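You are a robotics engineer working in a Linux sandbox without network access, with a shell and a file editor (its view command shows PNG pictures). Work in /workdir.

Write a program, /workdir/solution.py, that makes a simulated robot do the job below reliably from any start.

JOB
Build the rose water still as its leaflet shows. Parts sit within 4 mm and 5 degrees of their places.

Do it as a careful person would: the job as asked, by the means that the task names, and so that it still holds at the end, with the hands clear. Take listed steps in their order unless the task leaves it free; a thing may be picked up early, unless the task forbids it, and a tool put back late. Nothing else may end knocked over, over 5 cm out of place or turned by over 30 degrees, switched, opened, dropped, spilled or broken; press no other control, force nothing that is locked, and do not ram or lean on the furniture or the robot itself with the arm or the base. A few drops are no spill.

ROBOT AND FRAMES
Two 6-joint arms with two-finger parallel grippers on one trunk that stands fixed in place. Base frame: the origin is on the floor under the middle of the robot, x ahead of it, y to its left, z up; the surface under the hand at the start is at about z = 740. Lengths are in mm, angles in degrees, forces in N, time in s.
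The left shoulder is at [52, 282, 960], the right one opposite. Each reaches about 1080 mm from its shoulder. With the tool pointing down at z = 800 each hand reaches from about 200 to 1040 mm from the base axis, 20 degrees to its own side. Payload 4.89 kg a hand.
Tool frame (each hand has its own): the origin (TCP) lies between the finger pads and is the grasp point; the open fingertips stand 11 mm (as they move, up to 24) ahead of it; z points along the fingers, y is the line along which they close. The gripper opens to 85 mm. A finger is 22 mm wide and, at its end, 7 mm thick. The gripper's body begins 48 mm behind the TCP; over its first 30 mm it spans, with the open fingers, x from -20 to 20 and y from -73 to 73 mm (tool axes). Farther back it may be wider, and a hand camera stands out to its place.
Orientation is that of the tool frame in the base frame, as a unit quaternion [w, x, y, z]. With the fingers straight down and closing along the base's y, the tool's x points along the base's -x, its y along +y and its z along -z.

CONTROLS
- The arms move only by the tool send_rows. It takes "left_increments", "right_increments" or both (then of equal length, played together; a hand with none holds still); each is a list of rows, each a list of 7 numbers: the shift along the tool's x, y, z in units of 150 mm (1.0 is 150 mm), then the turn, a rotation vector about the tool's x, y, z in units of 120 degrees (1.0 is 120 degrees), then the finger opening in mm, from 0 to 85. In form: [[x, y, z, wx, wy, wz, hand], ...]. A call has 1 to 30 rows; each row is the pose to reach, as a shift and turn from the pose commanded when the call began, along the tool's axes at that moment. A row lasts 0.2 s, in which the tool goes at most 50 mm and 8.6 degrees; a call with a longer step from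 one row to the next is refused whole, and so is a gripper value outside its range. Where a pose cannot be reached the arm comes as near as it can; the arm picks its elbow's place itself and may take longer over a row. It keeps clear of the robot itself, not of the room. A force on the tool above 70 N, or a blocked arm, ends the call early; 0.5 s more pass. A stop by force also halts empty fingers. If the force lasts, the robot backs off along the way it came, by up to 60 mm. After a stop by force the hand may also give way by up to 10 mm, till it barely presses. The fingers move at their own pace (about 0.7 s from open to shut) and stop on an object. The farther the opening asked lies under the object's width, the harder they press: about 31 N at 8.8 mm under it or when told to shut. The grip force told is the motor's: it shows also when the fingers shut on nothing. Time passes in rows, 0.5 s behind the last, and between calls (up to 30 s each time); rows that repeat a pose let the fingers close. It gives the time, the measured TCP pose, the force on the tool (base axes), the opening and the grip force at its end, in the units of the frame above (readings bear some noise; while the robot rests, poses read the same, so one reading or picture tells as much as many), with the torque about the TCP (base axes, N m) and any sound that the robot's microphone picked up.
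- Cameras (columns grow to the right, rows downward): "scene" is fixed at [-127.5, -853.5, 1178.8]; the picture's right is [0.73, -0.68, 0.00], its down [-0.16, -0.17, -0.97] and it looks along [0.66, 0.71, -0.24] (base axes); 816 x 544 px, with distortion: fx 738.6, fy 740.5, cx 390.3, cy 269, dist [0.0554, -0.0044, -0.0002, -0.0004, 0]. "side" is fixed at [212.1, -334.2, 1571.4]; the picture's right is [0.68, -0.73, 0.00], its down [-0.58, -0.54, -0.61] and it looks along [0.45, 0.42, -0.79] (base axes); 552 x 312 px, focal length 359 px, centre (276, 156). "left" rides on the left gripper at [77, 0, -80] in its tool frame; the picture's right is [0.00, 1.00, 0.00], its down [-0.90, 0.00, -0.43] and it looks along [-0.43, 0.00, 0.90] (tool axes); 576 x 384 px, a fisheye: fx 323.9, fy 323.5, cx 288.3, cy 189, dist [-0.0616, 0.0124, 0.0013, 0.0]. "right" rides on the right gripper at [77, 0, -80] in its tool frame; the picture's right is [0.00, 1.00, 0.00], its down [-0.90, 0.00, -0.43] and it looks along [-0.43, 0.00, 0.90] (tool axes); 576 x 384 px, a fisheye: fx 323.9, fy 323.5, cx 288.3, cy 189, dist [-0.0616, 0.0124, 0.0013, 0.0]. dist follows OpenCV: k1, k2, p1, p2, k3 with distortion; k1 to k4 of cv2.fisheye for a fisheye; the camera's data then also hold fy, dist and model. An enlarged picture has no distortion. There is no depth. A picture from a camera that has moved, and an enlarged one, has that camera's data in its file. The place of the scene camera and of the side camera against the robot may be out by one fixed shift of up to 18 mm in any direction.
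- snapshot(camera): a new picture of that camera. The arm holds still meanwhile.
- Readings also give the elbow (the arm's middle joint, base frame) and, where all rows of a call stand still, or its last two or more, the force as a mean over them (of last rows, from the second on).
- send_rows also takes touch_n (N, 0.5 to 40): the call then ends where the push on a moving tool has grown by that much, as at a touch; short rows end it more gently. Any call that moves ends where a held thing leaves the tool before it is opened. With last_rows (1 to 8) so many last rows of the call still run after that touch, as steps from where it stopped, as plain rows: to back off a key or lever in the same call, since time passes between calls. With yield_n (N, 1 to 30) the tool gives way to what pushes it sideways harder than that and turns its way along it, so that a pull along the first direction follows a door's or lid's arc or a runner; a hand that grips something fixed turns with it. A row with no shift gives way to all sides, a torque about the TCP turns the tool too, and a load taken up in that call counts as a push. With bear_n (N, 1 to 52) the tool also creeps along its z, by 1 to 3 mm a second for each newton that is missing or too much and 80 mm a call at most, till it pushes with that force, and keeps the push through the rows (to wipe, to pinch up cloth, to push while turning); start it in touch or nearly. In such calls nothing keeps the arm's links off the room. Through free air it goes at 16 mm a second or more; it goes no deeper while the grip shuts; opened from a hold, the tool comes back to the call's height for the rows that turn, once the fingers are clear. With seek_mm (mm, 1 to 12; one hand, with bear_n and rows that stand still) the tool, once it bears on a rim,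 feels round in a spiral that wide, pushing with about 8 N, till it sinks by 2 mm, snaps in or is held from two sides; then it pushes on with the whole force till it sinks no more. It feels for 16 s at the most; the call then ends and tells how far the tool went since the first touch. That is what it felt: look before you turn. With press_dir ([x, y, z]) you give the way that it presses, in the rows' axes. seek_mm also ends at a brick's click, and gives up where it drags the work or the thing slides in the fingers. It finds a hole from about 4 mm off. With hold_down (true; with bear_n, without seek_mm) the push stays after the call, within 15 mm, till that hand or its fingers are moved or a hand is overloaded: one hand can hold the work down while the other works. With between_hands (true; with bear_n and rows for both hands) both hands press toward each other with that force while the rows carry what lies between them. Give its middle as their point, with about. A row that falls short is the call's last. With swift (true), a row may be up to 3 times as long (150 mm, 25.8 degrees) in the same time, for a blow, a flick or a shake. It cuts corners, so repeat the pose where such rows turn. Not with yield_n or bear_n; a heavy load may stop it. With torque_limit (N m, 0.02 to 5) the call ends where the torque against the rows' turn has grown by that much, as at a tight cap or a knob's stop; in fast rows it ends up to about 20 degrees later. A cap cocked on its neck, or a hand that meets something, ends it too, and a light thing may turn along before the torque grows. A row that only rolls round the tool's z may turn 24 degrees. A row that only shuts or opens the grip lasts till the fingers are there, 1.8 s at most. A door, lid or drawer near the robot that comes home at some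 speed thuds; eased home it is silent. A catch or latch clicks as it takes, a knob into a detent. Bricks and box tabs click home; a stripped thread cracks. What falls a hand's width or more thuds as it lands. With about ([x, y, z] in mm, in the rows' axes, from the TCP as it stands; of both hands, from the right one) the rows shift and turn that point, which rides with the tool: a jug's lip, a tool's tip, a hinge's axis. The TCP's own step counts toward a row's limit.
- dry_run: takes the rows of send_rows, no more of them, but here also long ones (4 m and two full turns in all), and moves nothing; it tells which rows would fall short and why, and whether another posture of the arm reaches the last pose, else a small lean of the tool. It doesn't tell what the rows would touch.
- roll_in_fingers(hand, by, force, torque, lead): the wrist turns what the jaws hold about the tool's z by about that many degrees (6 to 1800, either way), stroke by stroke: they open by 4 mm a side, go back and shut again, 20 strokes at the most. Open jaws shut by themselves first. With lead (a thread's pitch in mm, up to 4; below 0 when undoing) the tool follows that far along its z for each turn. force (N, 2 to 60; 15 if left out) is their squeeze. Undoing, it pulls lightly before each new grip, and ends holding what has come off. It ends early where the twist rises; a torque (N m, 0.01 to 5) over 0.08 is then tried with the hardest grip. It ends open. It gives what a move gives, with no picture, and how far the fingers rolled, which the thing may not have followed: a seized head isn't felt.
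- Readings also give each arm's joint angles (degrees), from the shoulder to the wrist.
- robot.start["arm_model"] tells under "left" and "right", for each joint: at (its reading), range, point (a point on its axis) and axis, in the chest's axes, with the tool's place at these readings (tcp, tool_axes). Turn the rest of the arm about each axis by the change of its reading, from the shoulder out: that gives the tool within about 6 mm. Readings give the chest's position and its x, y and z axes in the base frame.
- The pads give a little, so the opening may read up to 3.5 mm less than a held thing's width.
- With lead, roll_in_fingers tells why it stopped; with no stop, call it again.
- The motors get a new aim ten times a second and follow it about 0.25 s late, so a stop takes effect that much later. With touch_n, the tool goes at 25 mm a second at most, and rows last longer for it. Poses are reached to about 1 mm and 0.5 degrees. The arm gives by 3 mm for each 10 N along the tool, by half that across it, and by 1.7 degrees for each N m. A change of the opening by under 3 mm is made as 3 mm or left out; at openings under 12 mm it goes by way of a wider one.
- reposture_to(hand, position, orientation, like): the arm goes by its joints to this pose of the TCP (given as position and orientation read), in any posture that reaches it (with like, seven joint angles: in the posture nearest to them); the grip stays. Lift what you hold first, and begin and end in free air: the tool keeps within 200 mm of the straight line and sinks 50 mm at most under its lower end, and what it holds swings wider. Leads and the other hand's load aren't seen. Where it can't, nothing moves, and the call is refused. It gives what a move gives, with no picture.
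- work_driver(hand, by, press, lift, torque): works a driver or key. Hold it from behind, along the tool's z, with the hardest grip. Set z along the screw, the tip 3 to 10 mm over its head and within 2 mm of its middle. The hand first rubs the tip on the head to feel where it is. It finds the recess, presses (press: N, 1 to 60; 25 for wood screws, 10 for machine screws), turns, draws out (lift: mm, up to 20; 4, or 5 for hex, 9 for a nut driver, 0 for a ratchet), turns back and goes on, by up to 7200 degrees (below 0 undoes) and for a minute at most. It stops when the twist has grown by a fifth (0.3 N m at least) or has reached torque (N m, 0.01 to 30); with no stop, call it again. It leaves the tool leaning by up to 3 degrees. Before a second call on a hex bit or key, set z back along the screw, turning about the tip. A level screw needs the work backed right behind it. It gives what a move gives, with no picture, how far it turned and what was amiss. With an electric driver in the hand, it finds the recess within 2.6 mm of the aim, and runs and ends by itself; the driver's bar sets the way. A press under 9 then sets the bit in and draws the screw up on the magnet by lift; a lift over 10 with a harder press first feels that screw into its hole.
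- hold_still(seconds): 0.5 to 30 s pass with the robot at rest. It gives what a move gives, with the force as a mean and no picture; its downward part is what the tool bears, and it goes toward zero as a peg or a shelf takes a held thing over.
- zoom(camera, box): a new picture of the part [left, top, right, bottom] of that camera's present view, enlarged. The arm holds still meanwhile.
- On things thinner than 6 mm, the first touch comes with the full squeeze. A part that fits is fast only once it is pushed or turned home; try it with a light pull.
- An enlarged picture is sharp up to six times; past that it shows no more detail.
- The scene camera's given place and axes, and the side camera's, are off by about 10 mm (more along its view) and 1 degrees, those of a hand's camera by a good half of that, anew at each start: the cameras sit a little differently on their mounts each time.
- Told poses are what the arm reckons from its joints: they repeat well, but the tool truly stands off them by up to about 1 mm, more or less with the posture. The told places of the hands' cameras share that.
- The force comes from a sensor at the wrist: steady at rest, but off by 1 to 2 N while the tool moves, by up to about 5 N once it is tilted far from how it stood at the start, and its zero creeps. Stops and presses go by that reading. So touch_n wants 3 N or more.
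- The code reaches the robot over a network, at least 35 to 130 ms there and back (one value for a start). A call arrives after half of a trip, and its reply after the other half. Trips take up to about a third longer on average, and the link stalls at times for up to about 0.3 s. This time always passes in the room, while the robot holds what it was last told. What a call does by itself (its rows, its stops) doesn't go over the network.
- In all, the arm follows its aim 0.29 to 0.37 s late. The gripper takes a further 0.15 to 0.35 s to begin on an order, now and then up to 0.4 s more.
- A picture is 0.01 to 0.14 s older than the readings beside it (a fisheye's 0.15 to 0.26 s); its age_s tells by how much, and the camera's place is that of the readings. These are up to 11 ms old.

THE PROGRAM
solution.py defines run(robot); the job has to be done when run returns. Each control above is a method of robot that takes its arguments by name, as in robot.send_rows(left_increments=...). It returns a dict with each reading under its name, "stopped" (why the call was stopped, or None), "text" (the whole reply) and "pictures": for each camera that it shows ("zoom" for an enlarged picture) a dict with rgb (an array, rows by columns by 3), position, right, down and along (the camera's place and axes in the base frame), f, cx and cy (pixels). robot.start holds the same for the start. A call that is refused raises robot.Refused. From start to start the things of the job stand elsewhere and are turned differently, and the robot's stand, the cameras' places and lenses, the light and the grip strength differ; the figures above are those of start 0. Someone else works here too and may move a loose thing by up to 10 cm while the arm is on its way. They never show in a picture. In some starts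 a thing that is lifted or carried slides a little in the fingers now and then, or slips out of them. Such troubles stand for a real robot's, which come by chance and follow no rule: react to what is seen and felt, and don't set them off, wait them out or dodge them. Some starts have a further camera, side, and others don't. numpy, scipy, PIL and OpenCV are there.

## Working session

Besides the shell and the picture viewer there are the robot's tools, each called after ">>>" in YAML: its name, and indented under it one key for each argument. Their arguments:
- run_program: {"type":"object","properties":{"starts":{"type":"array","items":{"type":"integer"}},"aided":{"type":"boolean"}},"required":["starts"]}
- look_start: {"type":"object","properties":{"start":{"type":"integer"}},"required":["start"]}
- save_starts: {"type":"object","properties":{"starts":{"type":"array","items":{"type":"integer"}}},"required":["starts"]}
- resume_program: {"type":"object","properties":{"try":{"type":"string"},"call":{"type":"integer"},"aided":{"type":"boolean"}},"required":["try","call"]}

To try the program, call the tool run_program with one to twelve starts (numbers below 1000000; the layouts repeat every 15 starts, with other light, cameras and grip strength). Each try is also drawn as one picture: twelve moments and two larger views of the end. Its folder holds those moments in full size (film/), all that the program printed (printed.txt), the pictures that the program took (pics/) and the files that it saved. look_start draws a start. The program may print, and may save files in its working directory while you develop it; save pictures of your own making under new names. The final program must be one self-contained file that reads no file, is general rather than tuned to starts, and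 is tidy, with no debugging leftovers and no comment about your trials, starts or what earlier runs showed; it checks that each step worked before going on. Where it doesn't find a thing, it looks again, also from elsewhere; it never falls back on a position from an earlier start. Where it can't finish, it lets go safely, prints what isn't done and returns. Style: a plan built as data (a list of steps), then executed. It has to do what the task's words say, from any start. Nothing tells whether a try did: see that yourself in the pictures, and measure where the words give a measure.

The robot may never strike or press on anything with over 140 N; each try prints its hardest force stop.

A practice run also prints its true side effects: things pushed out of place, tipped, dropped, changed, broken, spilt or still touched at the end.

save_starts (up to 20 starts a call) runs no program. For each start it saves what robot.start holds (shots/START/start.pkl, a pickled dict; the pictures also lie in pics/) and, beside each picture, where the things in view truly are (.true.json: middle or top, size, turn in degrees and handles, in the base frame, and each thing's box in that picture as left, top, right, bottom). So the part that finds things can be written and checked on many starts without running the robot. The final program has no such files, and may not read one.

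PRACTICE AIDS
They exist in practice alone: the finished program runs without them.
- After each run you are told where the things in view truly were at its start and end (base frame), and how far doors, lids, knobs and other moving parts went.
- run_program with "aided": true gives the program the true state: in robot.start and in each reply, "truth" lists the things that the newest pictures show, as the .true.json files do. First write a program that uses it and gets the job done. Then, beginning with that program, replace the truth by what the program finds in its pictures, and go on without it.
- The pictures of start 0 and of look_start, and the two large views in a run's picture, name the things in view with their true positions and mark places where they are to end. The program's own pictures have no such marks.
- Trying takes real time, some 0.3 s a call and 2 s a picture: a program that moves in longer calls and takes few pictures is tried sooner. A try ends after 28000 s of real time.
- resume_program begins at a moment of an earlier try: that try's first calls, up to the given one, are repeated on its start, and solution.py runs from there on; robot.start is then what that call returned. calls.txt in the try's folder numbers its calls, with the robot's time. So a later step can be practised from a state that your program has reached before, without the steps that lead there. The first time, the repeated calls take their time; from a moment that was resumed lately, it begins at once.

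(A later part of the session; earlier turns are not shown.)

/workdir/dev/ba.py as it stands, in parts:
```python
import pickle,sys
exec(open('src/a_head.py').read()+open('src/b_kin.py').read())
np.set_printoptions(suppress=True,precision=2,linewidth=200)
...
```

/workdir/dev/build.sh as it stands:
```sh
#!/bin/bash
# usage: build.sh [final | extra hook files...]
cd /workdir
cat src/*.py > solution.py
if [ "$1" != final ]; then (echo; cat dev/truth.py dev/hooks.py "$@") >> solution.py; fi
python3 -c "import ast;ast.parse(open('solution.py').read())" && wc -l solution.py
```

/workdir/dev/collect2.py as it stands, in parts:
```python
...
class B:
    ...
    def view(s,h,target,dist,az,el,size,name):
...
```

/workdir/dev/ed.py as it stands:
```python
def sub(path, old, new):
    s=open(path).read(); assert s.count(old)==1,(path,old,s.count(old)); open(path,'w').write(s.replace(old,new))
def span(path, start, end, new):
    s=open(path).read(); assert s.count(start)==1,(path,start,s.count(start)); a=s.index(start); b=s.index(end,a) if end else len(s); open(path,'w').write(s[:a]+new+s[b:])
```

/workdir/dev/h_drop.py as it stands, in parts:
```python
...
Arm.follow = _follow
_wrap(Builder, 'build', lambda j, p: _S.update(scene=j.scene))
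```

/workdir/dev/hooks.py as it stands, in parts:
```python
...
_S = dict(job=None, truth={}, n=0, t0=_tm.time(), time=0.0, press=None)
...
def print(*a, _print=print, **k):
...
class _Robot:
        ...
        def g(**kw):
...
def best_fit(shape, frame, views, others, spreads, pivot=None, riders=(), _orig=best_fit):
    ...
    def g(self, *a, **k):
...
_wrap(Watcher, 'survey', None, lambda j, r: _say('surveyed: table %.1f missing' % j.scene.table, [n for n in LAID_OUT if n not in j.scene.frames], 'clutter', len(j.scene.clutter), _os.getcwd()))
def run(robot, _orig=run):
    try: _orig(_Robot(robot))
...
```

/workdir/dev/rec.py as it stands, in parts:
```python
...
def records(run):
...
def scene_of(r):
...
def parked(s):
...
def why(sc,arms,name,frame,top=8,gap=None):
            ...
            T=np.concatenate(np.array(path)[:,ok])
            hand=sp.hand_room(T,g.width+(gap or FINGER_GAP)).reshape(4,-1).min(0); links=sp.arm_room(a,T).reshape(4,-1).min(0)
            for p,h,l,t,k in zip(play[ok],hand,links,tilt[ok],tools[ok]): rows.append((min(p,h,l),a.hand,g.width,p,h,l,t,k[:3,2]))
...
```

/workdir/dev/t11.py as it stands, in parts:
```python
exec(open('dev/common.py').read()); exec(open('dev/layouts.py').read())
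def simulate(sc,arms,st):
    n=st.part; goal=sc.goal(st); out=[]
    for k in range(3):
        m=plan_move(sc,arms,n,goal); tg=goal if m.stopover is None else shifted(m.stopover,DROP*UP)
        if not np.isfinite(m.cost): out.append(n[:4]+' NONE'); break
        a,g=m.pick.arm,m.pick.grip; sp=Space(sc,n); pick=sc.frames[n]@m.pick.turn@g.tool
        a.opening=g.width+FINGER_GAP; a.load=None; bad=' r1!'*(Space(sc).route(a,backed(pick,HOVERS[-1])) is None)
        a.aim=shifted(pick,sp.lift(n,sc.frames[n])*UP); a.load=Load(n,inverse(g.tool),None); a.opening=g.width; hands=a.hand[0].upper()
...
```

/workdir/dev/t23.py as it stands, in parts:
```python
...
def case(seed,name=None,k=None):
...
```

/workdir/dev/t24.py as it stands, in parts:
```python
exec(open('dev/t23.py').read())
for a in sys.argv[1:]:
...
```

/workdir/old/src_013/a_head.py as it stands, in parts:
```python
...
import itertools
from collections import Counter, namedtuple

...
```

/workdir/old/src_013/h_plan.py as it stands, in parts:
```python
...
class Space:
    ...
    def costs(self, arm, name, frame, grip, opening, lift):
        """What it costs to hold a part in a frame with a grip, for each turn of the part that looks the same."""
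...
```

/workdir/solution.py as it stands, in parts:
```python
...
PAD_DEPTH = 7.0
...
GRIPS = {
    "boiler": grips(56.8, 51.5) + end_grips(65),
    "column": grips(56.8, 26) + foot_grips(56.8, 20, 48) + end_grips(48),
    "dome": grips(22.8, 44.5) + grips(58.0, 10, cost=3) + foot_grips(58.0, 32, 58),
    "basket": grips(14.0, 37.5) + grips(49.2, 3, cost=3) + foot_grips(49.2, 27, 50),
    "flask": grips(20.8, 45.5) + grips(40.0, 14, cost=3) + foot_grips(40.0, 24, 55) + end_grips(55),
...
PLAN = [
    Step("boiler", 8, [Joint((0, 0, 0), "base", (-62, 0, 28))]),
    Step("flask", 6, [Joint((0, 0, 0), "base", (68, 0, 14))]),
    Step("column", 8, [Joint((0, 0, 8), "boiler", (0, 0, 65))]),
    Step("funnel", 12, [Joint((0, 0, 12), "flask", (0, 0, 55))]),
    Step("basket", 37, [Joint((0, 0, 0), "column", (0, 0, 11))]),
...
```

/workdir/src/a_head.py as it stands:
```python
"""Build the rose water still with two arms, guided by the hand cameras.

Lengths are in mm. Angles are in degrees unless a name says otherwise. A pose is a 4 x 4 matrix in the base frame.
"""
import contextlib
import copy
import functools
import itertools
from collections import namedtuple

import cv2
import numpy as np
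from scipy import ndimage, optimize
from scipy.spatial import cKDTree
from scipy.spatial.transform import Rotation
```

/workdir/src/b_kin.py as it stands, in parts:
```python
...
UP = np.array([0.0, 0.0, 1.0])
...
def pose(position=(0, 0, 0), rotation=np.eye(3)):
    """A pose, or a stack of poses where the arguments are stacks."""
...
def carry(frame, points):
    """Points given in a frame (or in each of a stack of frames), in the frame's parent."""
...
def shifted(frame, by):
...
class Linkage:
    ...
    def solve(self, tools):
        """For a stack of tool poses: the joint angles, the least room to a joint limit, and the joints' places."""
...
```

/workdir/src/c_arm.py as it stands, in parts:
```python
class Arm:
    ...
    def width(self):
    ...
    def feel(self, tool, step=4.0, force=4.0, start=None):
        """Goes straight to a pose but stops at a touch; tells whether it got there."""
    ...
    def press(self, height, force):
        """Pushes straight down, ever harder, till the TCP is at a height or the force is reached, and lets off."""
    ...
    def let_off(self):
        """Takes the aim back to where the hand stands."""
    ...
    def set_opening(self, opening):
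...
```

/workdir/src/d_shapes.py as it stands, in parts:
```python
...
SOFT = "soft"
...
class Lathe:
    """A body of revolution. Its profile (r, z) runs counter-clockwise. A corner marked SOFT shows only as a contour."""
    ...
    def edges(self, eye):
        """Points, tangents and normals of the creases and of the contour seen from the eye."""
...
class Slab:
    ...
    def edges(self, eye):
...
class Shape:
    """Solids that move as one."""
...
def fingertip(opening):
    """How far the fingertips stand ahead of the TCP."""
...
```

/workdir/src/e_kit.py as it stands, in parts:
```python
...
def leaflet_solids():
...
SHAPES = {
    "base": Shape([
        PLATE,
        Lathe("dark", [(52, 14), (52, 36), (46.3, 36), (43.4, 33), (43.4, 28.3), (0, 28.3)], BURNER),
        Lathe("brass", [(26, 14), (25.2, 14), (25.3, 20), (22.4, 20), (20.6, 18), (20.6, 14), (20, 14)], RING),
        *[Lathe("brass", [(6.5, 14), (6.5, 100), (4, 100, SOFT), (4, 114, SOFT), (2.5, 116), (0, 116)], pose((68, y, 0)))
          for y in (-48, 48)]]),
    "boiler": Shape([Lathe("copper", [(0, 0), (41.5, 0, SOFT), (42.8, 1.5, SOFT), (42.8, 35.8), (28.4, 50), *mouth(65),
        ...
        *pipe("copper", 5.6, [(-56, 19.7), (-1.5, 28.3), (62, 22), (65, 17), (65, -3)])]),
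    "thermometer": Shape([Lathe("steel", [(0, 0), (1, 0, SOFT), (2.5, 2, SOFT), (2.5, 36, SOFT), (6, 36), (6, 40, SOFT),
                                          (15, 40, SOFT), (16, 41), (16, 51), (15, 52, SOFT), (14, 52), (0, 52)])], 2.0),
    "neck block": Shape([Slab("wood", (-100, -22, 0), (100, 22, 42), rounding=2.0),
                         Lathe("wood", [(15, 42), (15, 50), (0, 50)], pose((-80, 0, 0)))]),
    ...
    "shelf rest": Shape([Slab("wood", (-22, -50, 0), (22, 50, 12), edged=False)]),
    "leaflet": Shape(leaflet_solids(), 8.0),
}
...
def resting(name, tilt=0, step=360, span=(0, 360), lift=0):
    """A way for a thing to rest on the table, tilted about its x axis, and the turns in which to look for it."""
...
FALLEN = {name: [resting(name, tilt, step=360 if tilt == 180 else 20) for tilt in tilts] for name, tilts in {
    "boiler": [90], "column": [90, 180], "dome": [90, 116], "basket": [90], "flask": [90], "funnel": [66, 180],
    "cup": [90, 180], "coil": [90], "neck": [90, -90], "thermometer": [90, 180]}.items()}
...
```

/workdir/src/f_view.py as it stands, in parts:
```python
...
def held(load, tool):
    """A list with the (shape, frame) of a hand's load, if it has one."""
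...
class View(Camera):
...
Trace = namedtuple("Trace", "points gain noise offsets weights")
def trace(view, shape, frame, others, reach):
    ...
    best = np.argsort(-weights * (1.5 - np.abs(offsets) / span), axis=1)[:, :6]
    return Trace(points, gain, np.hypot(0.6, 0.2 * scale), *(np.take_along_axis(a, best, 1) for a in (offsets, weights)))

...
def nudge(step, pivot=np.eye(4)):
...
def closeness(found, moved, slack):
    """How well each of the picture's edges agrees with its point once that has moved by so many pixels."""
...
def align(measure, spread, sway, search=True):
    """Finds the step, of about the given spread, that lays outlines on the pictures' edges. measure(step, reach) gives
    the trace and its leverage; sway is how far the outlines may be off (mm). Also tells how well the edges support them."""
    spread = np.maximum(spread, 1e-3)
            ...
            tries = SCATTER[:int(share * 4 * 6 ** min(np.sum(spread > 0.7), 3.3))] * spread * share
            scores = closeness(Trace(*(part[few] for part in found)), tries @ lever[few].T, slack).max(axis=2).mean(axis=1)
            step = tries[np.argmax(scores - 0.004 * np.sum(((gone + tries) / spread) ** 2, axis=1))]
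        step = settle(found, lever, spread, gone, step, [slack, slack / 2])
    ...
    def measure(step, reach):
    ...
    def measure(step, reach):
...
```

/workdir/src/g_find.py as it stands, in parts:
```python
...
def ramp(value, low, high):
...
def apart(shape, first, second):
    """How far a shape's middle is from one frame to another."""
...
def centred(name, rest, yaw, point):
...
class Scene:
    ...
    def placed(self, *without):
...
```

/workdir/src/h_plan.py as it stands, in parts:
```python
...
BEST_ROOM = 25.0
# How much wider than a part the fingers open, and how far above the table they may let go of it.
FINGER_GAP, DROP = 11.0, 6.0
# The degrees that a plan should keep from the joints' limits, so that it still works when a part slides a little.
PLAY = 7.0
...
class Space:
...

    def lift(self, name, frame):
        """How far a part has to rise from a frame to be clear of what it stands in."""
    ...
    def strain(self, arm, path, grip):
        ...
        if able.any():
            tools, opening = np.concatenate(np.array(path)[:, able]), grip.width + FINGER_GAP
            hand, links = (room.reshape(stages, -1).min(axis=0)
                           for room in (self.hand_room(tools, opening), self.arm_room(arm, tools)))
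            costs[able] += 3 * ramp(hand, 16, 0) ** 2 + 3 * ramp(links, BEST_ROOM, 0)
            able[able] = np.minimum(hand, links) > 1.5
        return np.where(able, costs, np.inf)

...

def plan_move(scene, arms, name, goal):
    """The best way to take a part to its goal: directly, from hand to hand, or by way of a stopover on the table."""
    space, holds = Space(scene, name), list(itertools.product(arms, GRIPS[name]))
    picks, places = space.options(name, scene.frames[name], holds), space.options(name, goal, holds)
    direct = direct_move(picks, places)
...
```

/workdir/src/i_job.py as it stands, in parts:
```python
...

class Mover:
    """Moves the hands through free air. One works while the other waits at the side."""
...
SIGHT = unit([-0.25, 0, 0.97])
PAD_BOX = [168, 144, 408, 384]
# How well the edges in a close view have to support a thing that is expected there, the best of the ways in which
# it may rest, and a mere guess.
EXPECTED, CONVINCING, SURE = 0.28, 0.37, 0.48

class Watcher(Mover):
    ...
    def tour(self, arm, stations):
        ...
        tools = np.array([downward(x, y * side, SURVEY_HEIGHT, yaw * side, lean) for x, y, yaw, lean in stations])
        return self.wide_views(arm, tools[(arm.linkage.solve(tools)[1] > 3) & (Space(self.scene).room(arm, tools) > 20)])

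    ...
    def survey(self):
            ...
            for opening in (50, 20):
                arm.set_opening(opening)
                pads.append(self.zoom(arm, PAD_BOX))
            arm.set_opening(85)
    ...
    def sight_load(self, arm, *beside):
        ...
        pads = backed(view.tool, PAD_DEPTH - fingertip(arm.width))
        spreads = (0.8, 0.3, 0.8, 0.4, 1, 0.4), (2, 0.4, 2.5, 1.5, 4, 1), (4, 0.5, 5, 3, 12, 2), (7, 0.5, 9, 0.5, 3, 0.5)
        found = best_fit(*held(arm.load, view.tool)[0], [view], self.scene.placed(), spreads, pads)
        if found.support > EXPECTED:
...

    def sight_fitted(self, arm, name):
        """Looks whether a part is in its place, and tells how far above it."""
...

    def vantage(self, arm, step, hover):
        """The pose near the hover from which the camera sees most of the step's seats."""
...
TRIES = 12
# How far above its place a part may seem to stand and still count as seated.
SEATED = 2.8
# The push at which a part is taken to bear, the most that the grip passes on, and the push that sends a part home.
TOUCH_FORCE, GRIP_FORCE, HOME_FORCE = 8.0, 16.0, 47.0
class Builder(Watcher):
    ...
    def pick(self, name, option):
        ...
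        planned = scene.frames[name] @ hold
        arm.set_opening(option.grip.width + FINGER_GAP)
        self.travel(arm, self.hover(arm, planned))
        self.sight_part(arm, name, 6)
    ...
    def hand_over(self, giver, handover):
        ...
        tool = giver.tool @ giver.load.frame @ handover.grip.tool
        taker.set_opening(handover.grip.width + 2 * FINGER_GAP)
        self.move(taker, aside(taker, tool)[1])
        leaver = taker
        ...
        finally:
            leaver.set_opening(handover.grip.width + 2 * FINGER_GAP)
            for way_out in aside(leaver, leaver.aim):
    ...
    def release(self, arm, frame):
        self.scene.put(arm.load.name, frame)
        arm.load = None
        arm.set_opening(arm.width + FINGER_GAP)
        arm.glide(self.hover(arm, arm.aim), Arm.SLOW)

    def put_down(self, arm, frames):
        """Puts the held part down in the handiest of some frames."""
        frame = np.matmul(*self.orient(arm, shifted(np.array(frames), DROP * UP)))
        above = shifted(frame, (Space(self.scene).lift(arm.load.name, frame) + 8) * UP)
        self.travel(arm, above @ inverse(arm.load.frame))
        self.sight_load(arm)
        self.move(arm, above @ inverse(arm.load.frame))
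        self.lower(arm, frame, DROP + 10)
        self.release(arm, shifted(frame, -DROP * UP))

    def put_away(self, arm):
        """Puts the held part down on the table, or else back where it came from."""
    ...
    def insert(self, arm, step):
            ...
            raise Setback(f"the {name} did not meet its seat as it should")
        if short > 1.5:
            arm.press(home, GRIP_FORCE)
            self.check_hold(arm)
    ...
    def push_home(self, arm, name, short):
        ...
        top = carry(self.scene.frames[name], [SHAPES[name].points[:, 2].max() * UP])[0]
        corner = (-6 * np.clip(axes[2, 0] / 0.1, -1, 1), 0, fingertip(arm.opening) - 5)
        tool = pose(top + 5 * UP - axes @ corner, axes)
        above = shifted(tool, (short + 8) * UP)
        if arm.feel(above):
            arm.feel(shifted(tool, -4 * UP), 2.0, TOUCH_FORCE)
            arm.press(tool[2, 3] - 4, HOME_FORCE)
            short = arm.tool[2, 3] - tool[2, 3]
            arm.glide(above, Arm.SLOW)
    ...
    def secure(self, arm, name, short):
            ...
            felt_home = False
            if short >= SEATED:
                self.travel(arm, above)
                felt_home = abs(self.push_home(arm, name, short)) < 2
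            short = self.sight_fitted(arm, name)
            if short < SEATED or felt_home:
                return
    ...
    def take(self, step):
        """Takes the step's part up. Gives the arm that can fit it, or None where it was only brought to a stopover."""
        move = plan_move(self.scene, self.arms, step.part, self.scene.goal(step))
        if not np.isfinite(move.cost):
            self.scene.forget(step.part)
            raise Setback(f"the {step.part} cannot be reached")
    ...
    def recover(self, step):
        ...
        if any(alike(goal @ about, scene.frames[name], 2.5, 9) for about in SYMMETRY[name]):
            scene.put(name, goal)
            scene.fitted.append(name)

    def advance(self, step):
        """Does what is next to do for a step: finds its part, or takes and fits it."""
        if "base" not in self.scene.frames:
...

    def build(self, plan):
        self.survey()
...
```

```bash
cd /workdir; cat > /tmp/e.py <<'E'
exec(open('dev/ed.py').read())
sub('src/i_job.py','''            if short >= SEATED:
                self.travel(arm, above)''','''            if short > SEATED:
                self.travel(arm, above)''')
sub('src/i_job.py','if short < SEATED or felt_home:','if short < 2 * SEATED or felt_home:')
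sub('src/i_job.py','''# How far above its place a part may seem to stand and still count as seated.
SEATED = 2.8
''','''# How far above its place a part may be felt and still count as seated. A look may be off by twice as much.
SEATED = 1.5
''')
sub('src/i_job.py','''        if short > 1.5:
            arm.press(home''','''        if short > SEATED:
            arm.press(home''')
sub('src/i_job.py','''        corner = (-6 * np.clip(axes[2, 0] / 0.1, -1, 1), 0, fingertip(arm.opening) - 5)
        tool = pose(top + 5 * UP - axes @ corner, axes)''','''        corner = (-11 * np.clip(axes[2, 0] / 0.1, -1, 1), 0, fingertip(arm.opening))
        tool = pose(top - axes @ corner, axes)''')
sub('src/i_job.py','''            arm.press(tool[2, 3] - 4, HOME_FORCE)
''','''            if arm.tool[2, 3] - tool[2, 3] > SEATED:
                arm.press(tool[2, 3] - 4, HOME_FORCE)
''')
sub('src/i_job.py','''            arm.feel(shifted(tool, -4 * UP), 2.0, TOUCH_FORCE)
''','''            arm.feel(shifted(tool, -4 * UP), 2.0, TOUCH_FORCE)
            arm.let_off()
''')
# margins
sub('src/h_plan.py','''# How much wider than a part the fingers open, and how far above the table they may let go of it.
FINGER_GAP, DROP = 11.0, 6.0
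''','''# How much wider than a part the fingers open where there is room, and where there is less.
FINGER_GAPS = 11.0, 8.0, 6.0
# How far above the table the fingers may let go of a part.
DROP = 6.0
''')
sub('src/h_plan.py','''            tools, opening = np.concatenate(np.array(path)[:, able]), grip.width + FINGER_GAP
''','''            tools, opening = np.concatenate(np.array(path)[:, able]), grip.width + FINGER_GAPS[-1]
''')
sub('src/h_plan.py','''            costs[able] += 3 * ramp(hand, 16, 0) ** 2 + 3 * ramp(links, BEST_ROOM, 0)
            able[able] = np.minimum(hand, links) > 1.5
''','''            costs[able] += (3 * ramp(hand, 18, 2) ** 2 + 8 * ramp(hand, 2, -1.5) +
                            3 * ramp(links, BEST_ROOM, 0) + 10 * ramp(links, 2, -8))
            able[able] = (hand > -1.5) & (links > -8)
''')
sub('src/h_plan.py','''    def lift(self, name, frame):''','''    def opening(self, tool, width):
        """How wide the fingers may open at a pose round a part of some width."""
        return width + max(FINGER_GAPS, key=lambda gap: min(self.hand_room(tool[None], width + gap)[0], 2))

    def lift(self, name, frame):''')
sub('src/h_plan.py','''def plan_move(scene, arms, name, goal):''','''def varied(grip, amount):
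    """A grip that leans and sits a little differently, at random."""
    pads = pose((fingertip(grip.width) - PAD_DEPTH) * UP)
    lean, depth = amount * np.random.uniform([-8, -3], [8, 0])
    return grip._replace(tool=grip.tool @ nudge([0, 0, depth, 0, lean, 0], pads))


def plan_move(scene, arms, name, goal):''')
sub('src/h_plan.py','''    space, holds = Space(scene, name), list(itertools.product(arms, GRIPS[name]))
''','''    space, holds = Space(scene, name), [(arm, varied(grip, min(scene.doubt, 1))) for arm in arms for grip in GRIPS[name]]
''')
sub('src/i_job.py','''        arm.set_opening(option.grip.width + FINGER_GAP)
        self.travel''','''        opening = Space(scene, name).opening(planned, option.grip.width)
        arm.set_opening(opening)
        self.travel''')
sub('src/i_job.py','''            arm.set_opening(option.grip.width + FINGER_GAP)
''','''            arm.set_opening(opening)
''')
sub('src/i_job.py','''        taker.set_opening(handover.grip.width + 2 * FINGER_GAP)
''','''        opening = handover.grip.width + 2 * FINGER_GAPS[0]
        taker.set_opening(opening)
''')
sub('src/i_job.py','leaver.set_opening(handover.grip.width + 2 * FINGER_GAP)','leaver.set_opening(opening)')
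sub('src/i_job.py','''        self.scene.put(arm.load.name, frame)
        arm.load = None
        arm.set_opening(arm.width + FINGER_GAP)
''','''        opening = Space(self.scene).opening(arm.tool, arm.width + 1)
        self.scene.put(arm.load.name, frame)
        arm.load = None
        arm.set_opening(opening)
''')
E
python3 /tmp/e.py; sed -i 's/g.width+FINGER_GAP/sp.opening(pick,g.width)/' dev/t11.py; sed -i 's/(gap or FINGER_GAP)/(gap or 6)/' dev/rec.py
cat > dev/t.py <<'E'
exec(open('dev/rec.py').read())
for run,name in (('017_start5','dome'),('017_start0','thermometer'),('017_start1','neck')):
    R=records(run); f=[r for r in R if r['who']=='finds' and r['name']==name][0]
    fr=[r for r in R if r['who'] in('inspect','climb') and r['name']==name and r['n']>f['n']][:90]
    fr=max(fr,key=lambda r:r['found'][1])['found'][0]
    for doubt in (0,.5,1,1,1):
        sc=scene_of(f); sc.frames[name]=fr; sc.doubt=doubt
        print(run,name,doubt,fr[:3,3],simulate(sc,parked(int(run[9:])),next(s for s in PLAN if s.part==name)),flush=True)
E
python3 dev/t.py
```

```text
017_start5 dome 0 [1116.46  206.63  738.35] ['dome NONE']
017_start5 dome 0.5 [1116.46  206.63  738.35] ['dome NONE']
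017_start5 dome 1 [1116.46  206.63  738.35] ['dome23 L14.8 47/47']
017_start5 dome 1 [1116.46  206.63  738.35] ['dome23 L21.3 50/51']
017_start5 dome 1 [1116.46  206.63  738.35] ['dome NONE']
017_start0 thermometer 0 [808.04 -27.45 742.1 ] ['ther32 R14.4 28/70']
017_start0 thermometer 0.5 [808.04 -27.45 742.1 ] ['ther32 R13.4 28/70']
017_start0 thermometer 1 [808.04 -27.45 742.1 ] ['ther32 R14.9 28/72']
017_start0 thermometer 1 [808.04 -27.45 742.1 ] ['ther32 R14.3 28/69']
017_start0 thermometer 1 [808.04 -27.45 742.1 ] ['ther32 R14.1 28/74']
017_start1 neck 0 [618.04 214.95 752.28] ['neck11 L(51,50)R18.6 18/25']
017_start1 neck 0.5 [618.04 214.95 752.28] ['neck11 L(39,48)R18.3 19/26']
017_start1 neck 1 [618.04 214.95 752.28] ['neck11 L(43,48)R21.7 24/25']
017_start1 neck 1 [618.04 214.95 752.28] ['neck11 L(48,41)R14.3 13/33']
017_start1 neck 1 [618.04 214.95 752.28] ['neck11 L(53,50)R19.7 22/24']
```

```bash
cd /workdir; cat > /tmp/e.py <<'E'
exec(open('dev/ed.py').read())
sub('src/h_plan.py','def plan_move(scene, arms, name, goal):','def plan_move(scene, arms, name, goal, variation):')
sub('src/h_plan.py','varied(grip, min(scene.doubt, 1))','varied(grip, variation)')
sub('src/i_job.py','''        move = plan_move(self.scene, self.arms, step.part, self.scene.goal(step))
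        if not np.isfinite(move.cost):
''','''        for variation in (min(self.scene.doubt, 1), 0.7, 1, 1, 1):
            move = plan_move(self.scene, self.arms, step.part, self.scene.goal(step), variation)
            if np.isfinite(move.cost):
                break
        else:
''')
sub('dev/t11.py','m=plan_move(sc,arms,n,goal);','m=next((m for m in (plan_move(sc,arms,n,goal,v) for v in VARS) if np.isfinite(m.cost)),Move(np.inf,0,0,None));')
sub('dev/t11.py','def simulate(','VARS=(0,.7,1)\ndef simulate(')
E
python3 /tmp/e.py
cat > dev/t.py <<'E'
exec(open('dev/rec.py').read()); exec(open('dev/t23.py').read())
for seed in (0,3):
    s,sc,arms,st=case(seed,'funnel',2); f=sc.frames['funnel']; sp=Space(sc,'funnel'); holds=list(itertools.product(arms,GRIPS['funnel']))
    idx=lambda o:(o.arm.hand[0],[g is o.grip for g in GRIPS['funnel']].index(True),round(float(o.cost),1))
    picks=[o for o in sp.options('funnel',f,holds) if np.isfinite(o.cost)]; print('picks',[idx(o) for o in picks])
    for tilt in (66,80,90,100,115):
      for drop in (6,12):
        spot=resting_places(sc,'funnel')[0][:3,3]; rest=resting('funnel',tilt,20); got=[]
        for yaw in range(0,360,30):
            fr=shifted(centred('funnel',rest,yaw,spot),drop*UP)
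            got+=[idx(o) for o in sp.options('funnel',fr,[(p.arm,p.grip) for p in picks]) if np.isfinite(o.cost)]
        print(tilt,drop,sorted(got,key=lambda g:g[2])[:5])
E
python3 dev/t.py
```

```text
picks [('l', 12, 2.6), ('l', 13, 1.8), ('l', 15, 3.0), ('l', 18, 10.5), ('l', 19, 9.6), ('l', 21, 11.3), ('r', 12, 2.6), ('r', 13, 1.7), ('r', 15, 2.9), ('r', 18, 10.5), ('r', 19, 9.5), ('r', 21, 11.4)]
66 6 [('r', 18, 5.9), ('r', 18, 6.6), ('l', 18, 7.0), ('l', 18, 7.1), ('r', 18, 7.3)]
66 12 [('r', 18, 5.0), ('r', 18, 5.0), ('l', 18, 5.5), ('r', 18, 5.6), ('l', 18, 5.9)]
80 6 [('l', 21, 3.5), ('r', 21, 3.5), ('l', 21, 3.6), ('l', 21, 3.6), ('r', 21, 3.6)]
80 12 [('l', 21, 3.0), ('r', 21, 3.0), ('l', 21, 3.1), ('l', 21, 3.1), ('r', 21, 3.1)]
90 6 [('l', 21, 2.5), ('r', 15, 2.5), ('r', 21, 2.5), ('l', 15, 2.6), ('l', 21, 2.6)]
90 12 [('l', 15, 2.2), ('r', 15, 2.2), ('r', 21, 2.2), ('l', 15, 2.3), ('l', 21, 2.3)]
100 6 [('r', 15, 1.5), ('l', 15, 1.6), ('l', 15, 1.6), ('l', 21, 1.6), ('r', 15, 1.6)]
100 12 [('r', 15, 1.5), ('l', 15, 1.6), ('l', 15, 1.6), ('l', 21, 1.6), ('r', 15, 1.6)]
115 6 [('l', 13, 0.7), ('r', 13, 0.7), ('r', 15, 0.7), ('r', 19, 0.7), ('r', 21, 0.7)]
115 12 [('l', 13, 0.7), ('r', 13, 0.7), ('r', 15, 0.7), ('r', 19, 0.7), ('r', 21, 0.7)]
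picks [('l', 12, 2.7), ('l', 13, 1.9), ('l', 15, 3.1), ('l', 18, 10.6), ('l', 19, 9.7), ('l', 21, 11.4), ('r', 12, 2.5), ('r', 13, 1.6), ('r', 15, 2.9), ('r', 18, 10.4), ('r', 19, 9.4), ('r', 21, 11.1)]
66 6 [('r', 18, 5.9), ('r', 18, 6.6), ('l', 18, 7.0), ('l', 18, 7.1), ('r', 18, 7.3)]
66 12 [('r', 18, 5.0), ('r', 18, 5.0), ('l', 18, 5.5), ('r', 18, 5.6), ('l', 18, 5.9)]
80 6 [('l', 21, 3.5), ('r', 21, 3.5), ('l', 21, 3.6), ('l', 21, 3.6), ('r', 21, 3.6)]
80 12 [('l', 21, 3.0), ('r', 21, 3.0), ('l', 21, 3.1), ('l', 21, 3.1), ('r', 21, 3.1)]
90 6 [('l', 21, 2.5), ('r', 15, 2.5), ('r', 21, 2.5), ('l', 15, 2.6), ('l', 21, 2.6)]
90 12 [('l', 15, 2.2), ('r', 15, 2.2), ('r', 21, 2.2), ('l', 15, 2.3), ('l', 21, 2.3)]
100 6 [('r', 15, 1.5), ('l', 15, 1.6), ('l', 15, 1.6), ('l', 21, 1.6), ('r', 15, 1.6)]
100 12 [('r', 15, 1.5), ('l', 15, 1.6), ('l', 15, 1.6), ('l', 21, 1.6), ('r', 15, 1.6)]
115 6 [('l', 13, 0.7), ('r', 13, 0.7), ('r', 15, 0.7), ('r', 19, 0.7), ('r', 21, 0.7)]
115 12 [('l', 13, 0.7), ('r', 13, 0.7), ('r', 15, 0.7), ('r', 19, 0.7), ('r', 21, 0.7)]
```

```bash
cd /workdir; cat > /tmp/e.py <<'E'
exec(open('dev/ed.py').read())
sub('src/e_kit.py','"funnel": [66, 180]','"funnel": [90, 66, 180]')
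span('src/i_job.py','    def sight_fitted(self, arm, name):','    def vantage(','''    def misfit(self, name, found):
        """How far above its place a fit shows a fitted part. One that is elsewhere counts as lost."""
        off = (carry(found.frame, [SHAPES[name].middle]) - carry(self.scene.frames[name], [SHAPES[name].middle]))[0]
        if found.support < CONVINCING or np.hypot(*off[:2]) > 5 or off[2] < -4:
            self.scene.forget(name)
            raise Setback(f"the {name} is not in its place")
        return off[2]

    def sight_fitted(self, arm, name):
        """Looks whether a part is in its place, and tells how far above it."""
        shape, frame = SHAPES[name], self.scene.frames[name]
        spreads = (0.7, 0.7, 0.7, 0.5, 0.5, 0), (2, 2, 3, 4, 4, 0)
        found = best_fit(shape, frame, [self.close_view(arm, [(shape, frame)])], self.scene.placed(name), spreads)
        if found.support < CONVINCING or apart(shape, frame, found.frame) > 3.5:
            second = self.inspect(name, [frame, shifted(frame, 8 * UP)])
            found = second if second.count else found
        return self.misfit(name, found)

    def review(self):
        """Looks whether the uppermost parts are still in their places, since something may have fallen on them."""
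        fitted = self.scene.fitted
        seats = [joint.seat for step in PLAN if step.part in fitted for joint in step.joints]
        for name in fitted[-3:]:
            if name not in seats:
                found = self.inspect(name, [self.scene.frames[name]])
                if found.count > 100:
                    self.misfit(name, found)

''')
sub('src/i_job.py','''        self.lower(arm, frame, DROP + 10)
        self.release(arm, shifted(frame, -DROP * UP))
''','''        self.lower(arm, frame, DROP + 10)
        self.release(arm, shifted(frame, -DROP * UP))
        self.scene.forget(name)
''')
sub('src/i_job.py','''        """Puts the held part down in the handiest of some frames."""
        frame = np.matmul(*self.orient(arm, shifted(np.array(frames), DROP * UP)))
        above = shifted(frame, (Space(self.scene).lift(arm.load.name, frame) + 8) * UP)
''','''        """Puts the held part down in the handiest of some frames. It may roll, so it has to be looked for anew."""
        name, frame = arm.load.name, np.matmul(*self.orient(arm, shifted(np.array(frames), DROP * UP)))
        above = shifted(frame, (Space(self.scene).lift(name, frame) + 8) * UP)
''')
sub('src/i_job.py','''            scene.put(name, goal)
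            scene.fitted.append(name)
''','''            scene.put(name, goal)
            scene.fitted.append(name)
        elif hints and np.linalg.norm((hints[0] - scene.frames["base"])[:2, 3]) < 220:
            self.review()
''')
span('src/i_job.py','    def build(self, plan):',None,'''    def to_do(self):
        return [step for step in PLAN if step.part not in self.scene.fitted]

    def build(self):
        """Works through the plan. A step is tried again after a setback, with ever more variation."""
        self.survey()
        tries = Counter()
        while self.to_do():
            step = self.to_do()[0]
            tries[step.part] += 1
            expect(tries[step.part] <= TRIES, f"the {step.part} could not be fitted")
            self.scene.doubt = max(tries[step.part] - 3, 0) / 2
            with reported("Setback"):
                self.advance(step)

    def withdraw(self):
        """Puts down what the hands still hold and takes them out of the way."""
        for arm in self.arms:
            with reported("While withdrawing"):
                if arm.load:
                    self.put_away(arm)
                self.park(arm)


def run(robot):
    builder = Builder(robot)
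    with reported("Cannot go on"):
        builder.build()
    builder.withdraw()
    left = [step.part for step in builder.to_do()]
    print(f"Not fitted: {', '.join(left)}." if left else "The still is built.")
''')
sub('src/i_job.py','''class Mover:''','''@contextlib.contextmanager
def reported(title):
    """Prints whatever goes wrong in a block and goes on after it, so that the hands are never left in mid-work."""
    try:
        yield
    except Exception as trouble:
        print(f"{title}: {trouble}.")


class Mover:''')
sub('src/a_head.py','import namedtuple','import Counter, namedtuple')
sub('dev/h_drop.py',"lambda j, p: _S.update","lambda j: _S.update")
sub('dev/hooks.py','def run(robot, _orig=run):','''@contextlib.contextmanager
def reported(title):
    try: yield
    except Exception as trouble:
        print(f"{title}: {trouble}.")
        if not isinstance(trouble, Setback): print('Trace', _tb.format_exc()[-600:])
def run(robot, _orig=run):''')
E
python3 /tmp/e.py; awk 'length>120{print FILENAME": "FNR": "length}' src/*.py
```

```text
src/e_kit.py: 41: 121
src/e_kit.py: 72: 121
src/f_view.py: 124: 121
src/f_view.py: 161: 124
src/f_view.py: 172: 123
src/i_job.py: 117: 121
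src/i_job.py: 233: 121
```

```bash
cd /workdir; for x in "e_kit.py 41" "e_kit.py 72" "f_view.py 124" "f_view.py 161" "f_view.py 172" "i_job.py 117" "i_job.py 233"; do set -- $x; sed -n "$2p" src/$1; done; cat > /tmp/e.py <<'E'
exec(open('dev/ed.py').read())
sub('src/e_kit.py','''        *[Lathe("brass", [(6.5, 14), (6.5, 100), (4, 100, SOFT), (4, 114, SOFT), (2.5, 116), (0, 116)], pose((68, y, 0)))
          for y in (-48, 48)]]),''','''        *[Lathe("brass", [(6.5, 14), (6.5, 100), (4, 100, SOFT), (4, 114, SOFT), (2.5, 116), (0, 116)], post)
          for post in pose([(68, -48, 0), (68, 48, 0)])]]),''')
sub('src/f_view.py','''    return Trace(points, gain, np.hypot(0.6, 0.2 * scale), *(np.take_along_axis(a, best, 1) for a in (offsets, weights)))''',
'''    offsets, weights = np.take_along_axis(offsets, best, 1), np.take_along_axis(weights, best, 1)
    return Trace(points, gain, np.hypot(0.6, 0.2 * scale), offsets, weights)''')
sub('src/f_view.py','''    """Finds the step, of about the given spread, that lays outlines on the pictures' edges. measure(step, reach) gives
    the trace and its leverage; sway is how far the outlines may be off (mm). Also tells how well the edges support them."""''',
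'''    """Finds the step, of about the given spread, that lays outlines on the pictures' edges, and tells how well and at
    how many points the edges support them. measure(step, reach) gives the trace and its leverage; sway is how far the
    outlines may be off (mm)."""''')
sub('src/f_view.py','''            scores = closeness(Trace(*(part[few] for part in found)), tries @ lever[few].T, slack).max(axis=2).mean(axis=1)
''','''            sample = Trace(*(part[few] for part in found))
            scores = closeness(sample, tries @ lever[few].T, slack).max(axis=2).mean(axis=1)
''')
sub('src/i_job.py','''        return self.wide_views(arm, tools[(arm.linkage.solve(tools)[1] > 3) & (Space(self.scene).room(arm, tools) > 20)])''',
'''        fine = (arm.linkage.solve(tools)[1] > 3) & (Space(self.scene).room(arm, tools) > 20)
        return self.wide_views(arm, tools[fine])''')
sub('src/i_job.py','''        spreads = (0.8, 0.3, 0.8, 0.4, 1, 0.4), (2, 0.4, 2.5, 1.5, 4, 1), (4, 0.5, 5, 3, 12, 2), (7, 0.5, 9, 0.5, 3, 0.5)
        found = best_fit(*held(arm.load, view.tool)[0], [view], self.scene.placed(), spreads, pads)''',
'''        found = best_fit(*held(arm.load, view.tool)[0], [view], self.scene.placed(), SLIDES, pads)''')
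sub('src/i_job.py','''PAD_BOX = [168, 144, 408, 384]
''','''PAD_BOX = [168, 144, 408, 384]
# Ever greater spreads by which a part may have shifted and turned between the pads, in the tool's axes.
SLIDES = (0.8, 0.3, 0.8, 0.4, 1, 0.4), (2, 0.4, 2.5, 1.5, 4, 1), (4, 0.5, 5, 3, 12, 2), (7, 0.5, 9, 0.5, 3, 0.5)
''')
sub('src/e_kit.py','''    "thermometer": Shape([Lathe("steel", [(0, 0), (1, 0, SOFT), (2.5, 2, SOFT), (2.5, 36, SOFT), (6, 36), (6, 40, SOFT),
                                          (15, 40, SOFT), (16, 41), (16, 51), (15, 52, SOFT), (14, 52), (0, 52)])], 2.0),''',
'''    "thermometer": Shape([
        Lathe("steel", [(0, 0), (1, 0, SOFT), (2.5, 2, SOFT), (2.5, 36, SOFT), (6, 36), (6, 40, SOFT), (15, 40, SOFT),
                        (16, 41), (16, 51), (15, 52, SOFT), (14, 52), (0, 52)])], spacing=2.0),''')
sub('src/e_kit.py','Shape(leaflet_solids(), 8.0)','Shape(leaflet_solids(), spacing=8.0)')
E
python3 /tmp/e.py; awk 'length>120{print FILENAME": "FNR": "length}' src/*.py; dev/build.sh; timeout 300 python3 dev/t11.py 0 7 14; nohup python3 dev/t23.py 10 funnel:1,3 flask:1 boiler:1 column:1 > /tmp/cov.txt 2>&1 &
```

```text
        *[Lathe("brass", [(6.5, 14), (6.5, 100), (4, 100, SOFT), (4, 114, SOFT), (2.5, 116), (0, 116)], pose((68, y, 0)))
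                                          (15, 40, SOFT), (16, 41), (16, 51), (15, 52, SOFT), (14, 52), (0, 52)])], 2.0),
    return Trace(points, gain, np.hypot(0.6, 0.2 * scale), *(np.take_along_axis(a, best, 1) for a in (offsets, weights)))
    the trace and its leverage; sway is how far the outlines may be off (mm). Also tells how well the edges support them."""
            scores = closeness(Trace(*(part[few] for part in found)), tries @ lever[few].T, slack).max(axis=2).mean(axis=1)
        return self.wide_views(arm, tools[(arm.linkage.solve(tools)[1] > 3) & (Space(self.scene).room(arm, tools) > 20)])
        spreads = (0.8, 0.3, 0.8, 0.4, 1, 0.4), (2, 0.4, 2.5, 1.5, 4, 1), (4, 0.5, 5, 3, 12, 2), (7, 0.5, 9, 0.5, 3, 0.5)
2095 solution.py
0 30s boil57 L0.0 0/0 | flas21 L0.1 0/0 | colu57 L0.0 0/0 | funn34 R0.4 0/0 | bask14 L1.0 0/0 | dome23 L0.0 0/0 | shel54 R1.4 0/0 | cup57 L0.2 0/0 | coil23 R1.8 0/0 | neck11 L0.4 0/0 | ther32 R7.4 21/50
7 19s boil57 L0.5 15/15 | flas21 L0.0 0/0 | colu57 L0.5 15/15 | funn34 L0.3 0/0 | bask14 L1.5 15/15 | dome23 L3.7 45/45 | shel54 L1.6 0/0 | cup57 R5.3 45/45 | coil23 L2.5 15/15 | neck11 L2.8 21/21 | ther32 L6.2 30/40
14 14s boil57 L0.8 15/15 | flas21 L0.8 15/15 | colu57 L0.8 15/15 | funn34 L1.5 15/15 | bask14 L1.7 15/15 | dome23 L0.8 15/15 | shel54 R3.7 30/30 | cup57 R2.3 30/30 | coil23 R3.8 30/30 | neck11 L(26,32)R8.5 29/29 | ther32 R6.0 31/40
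```

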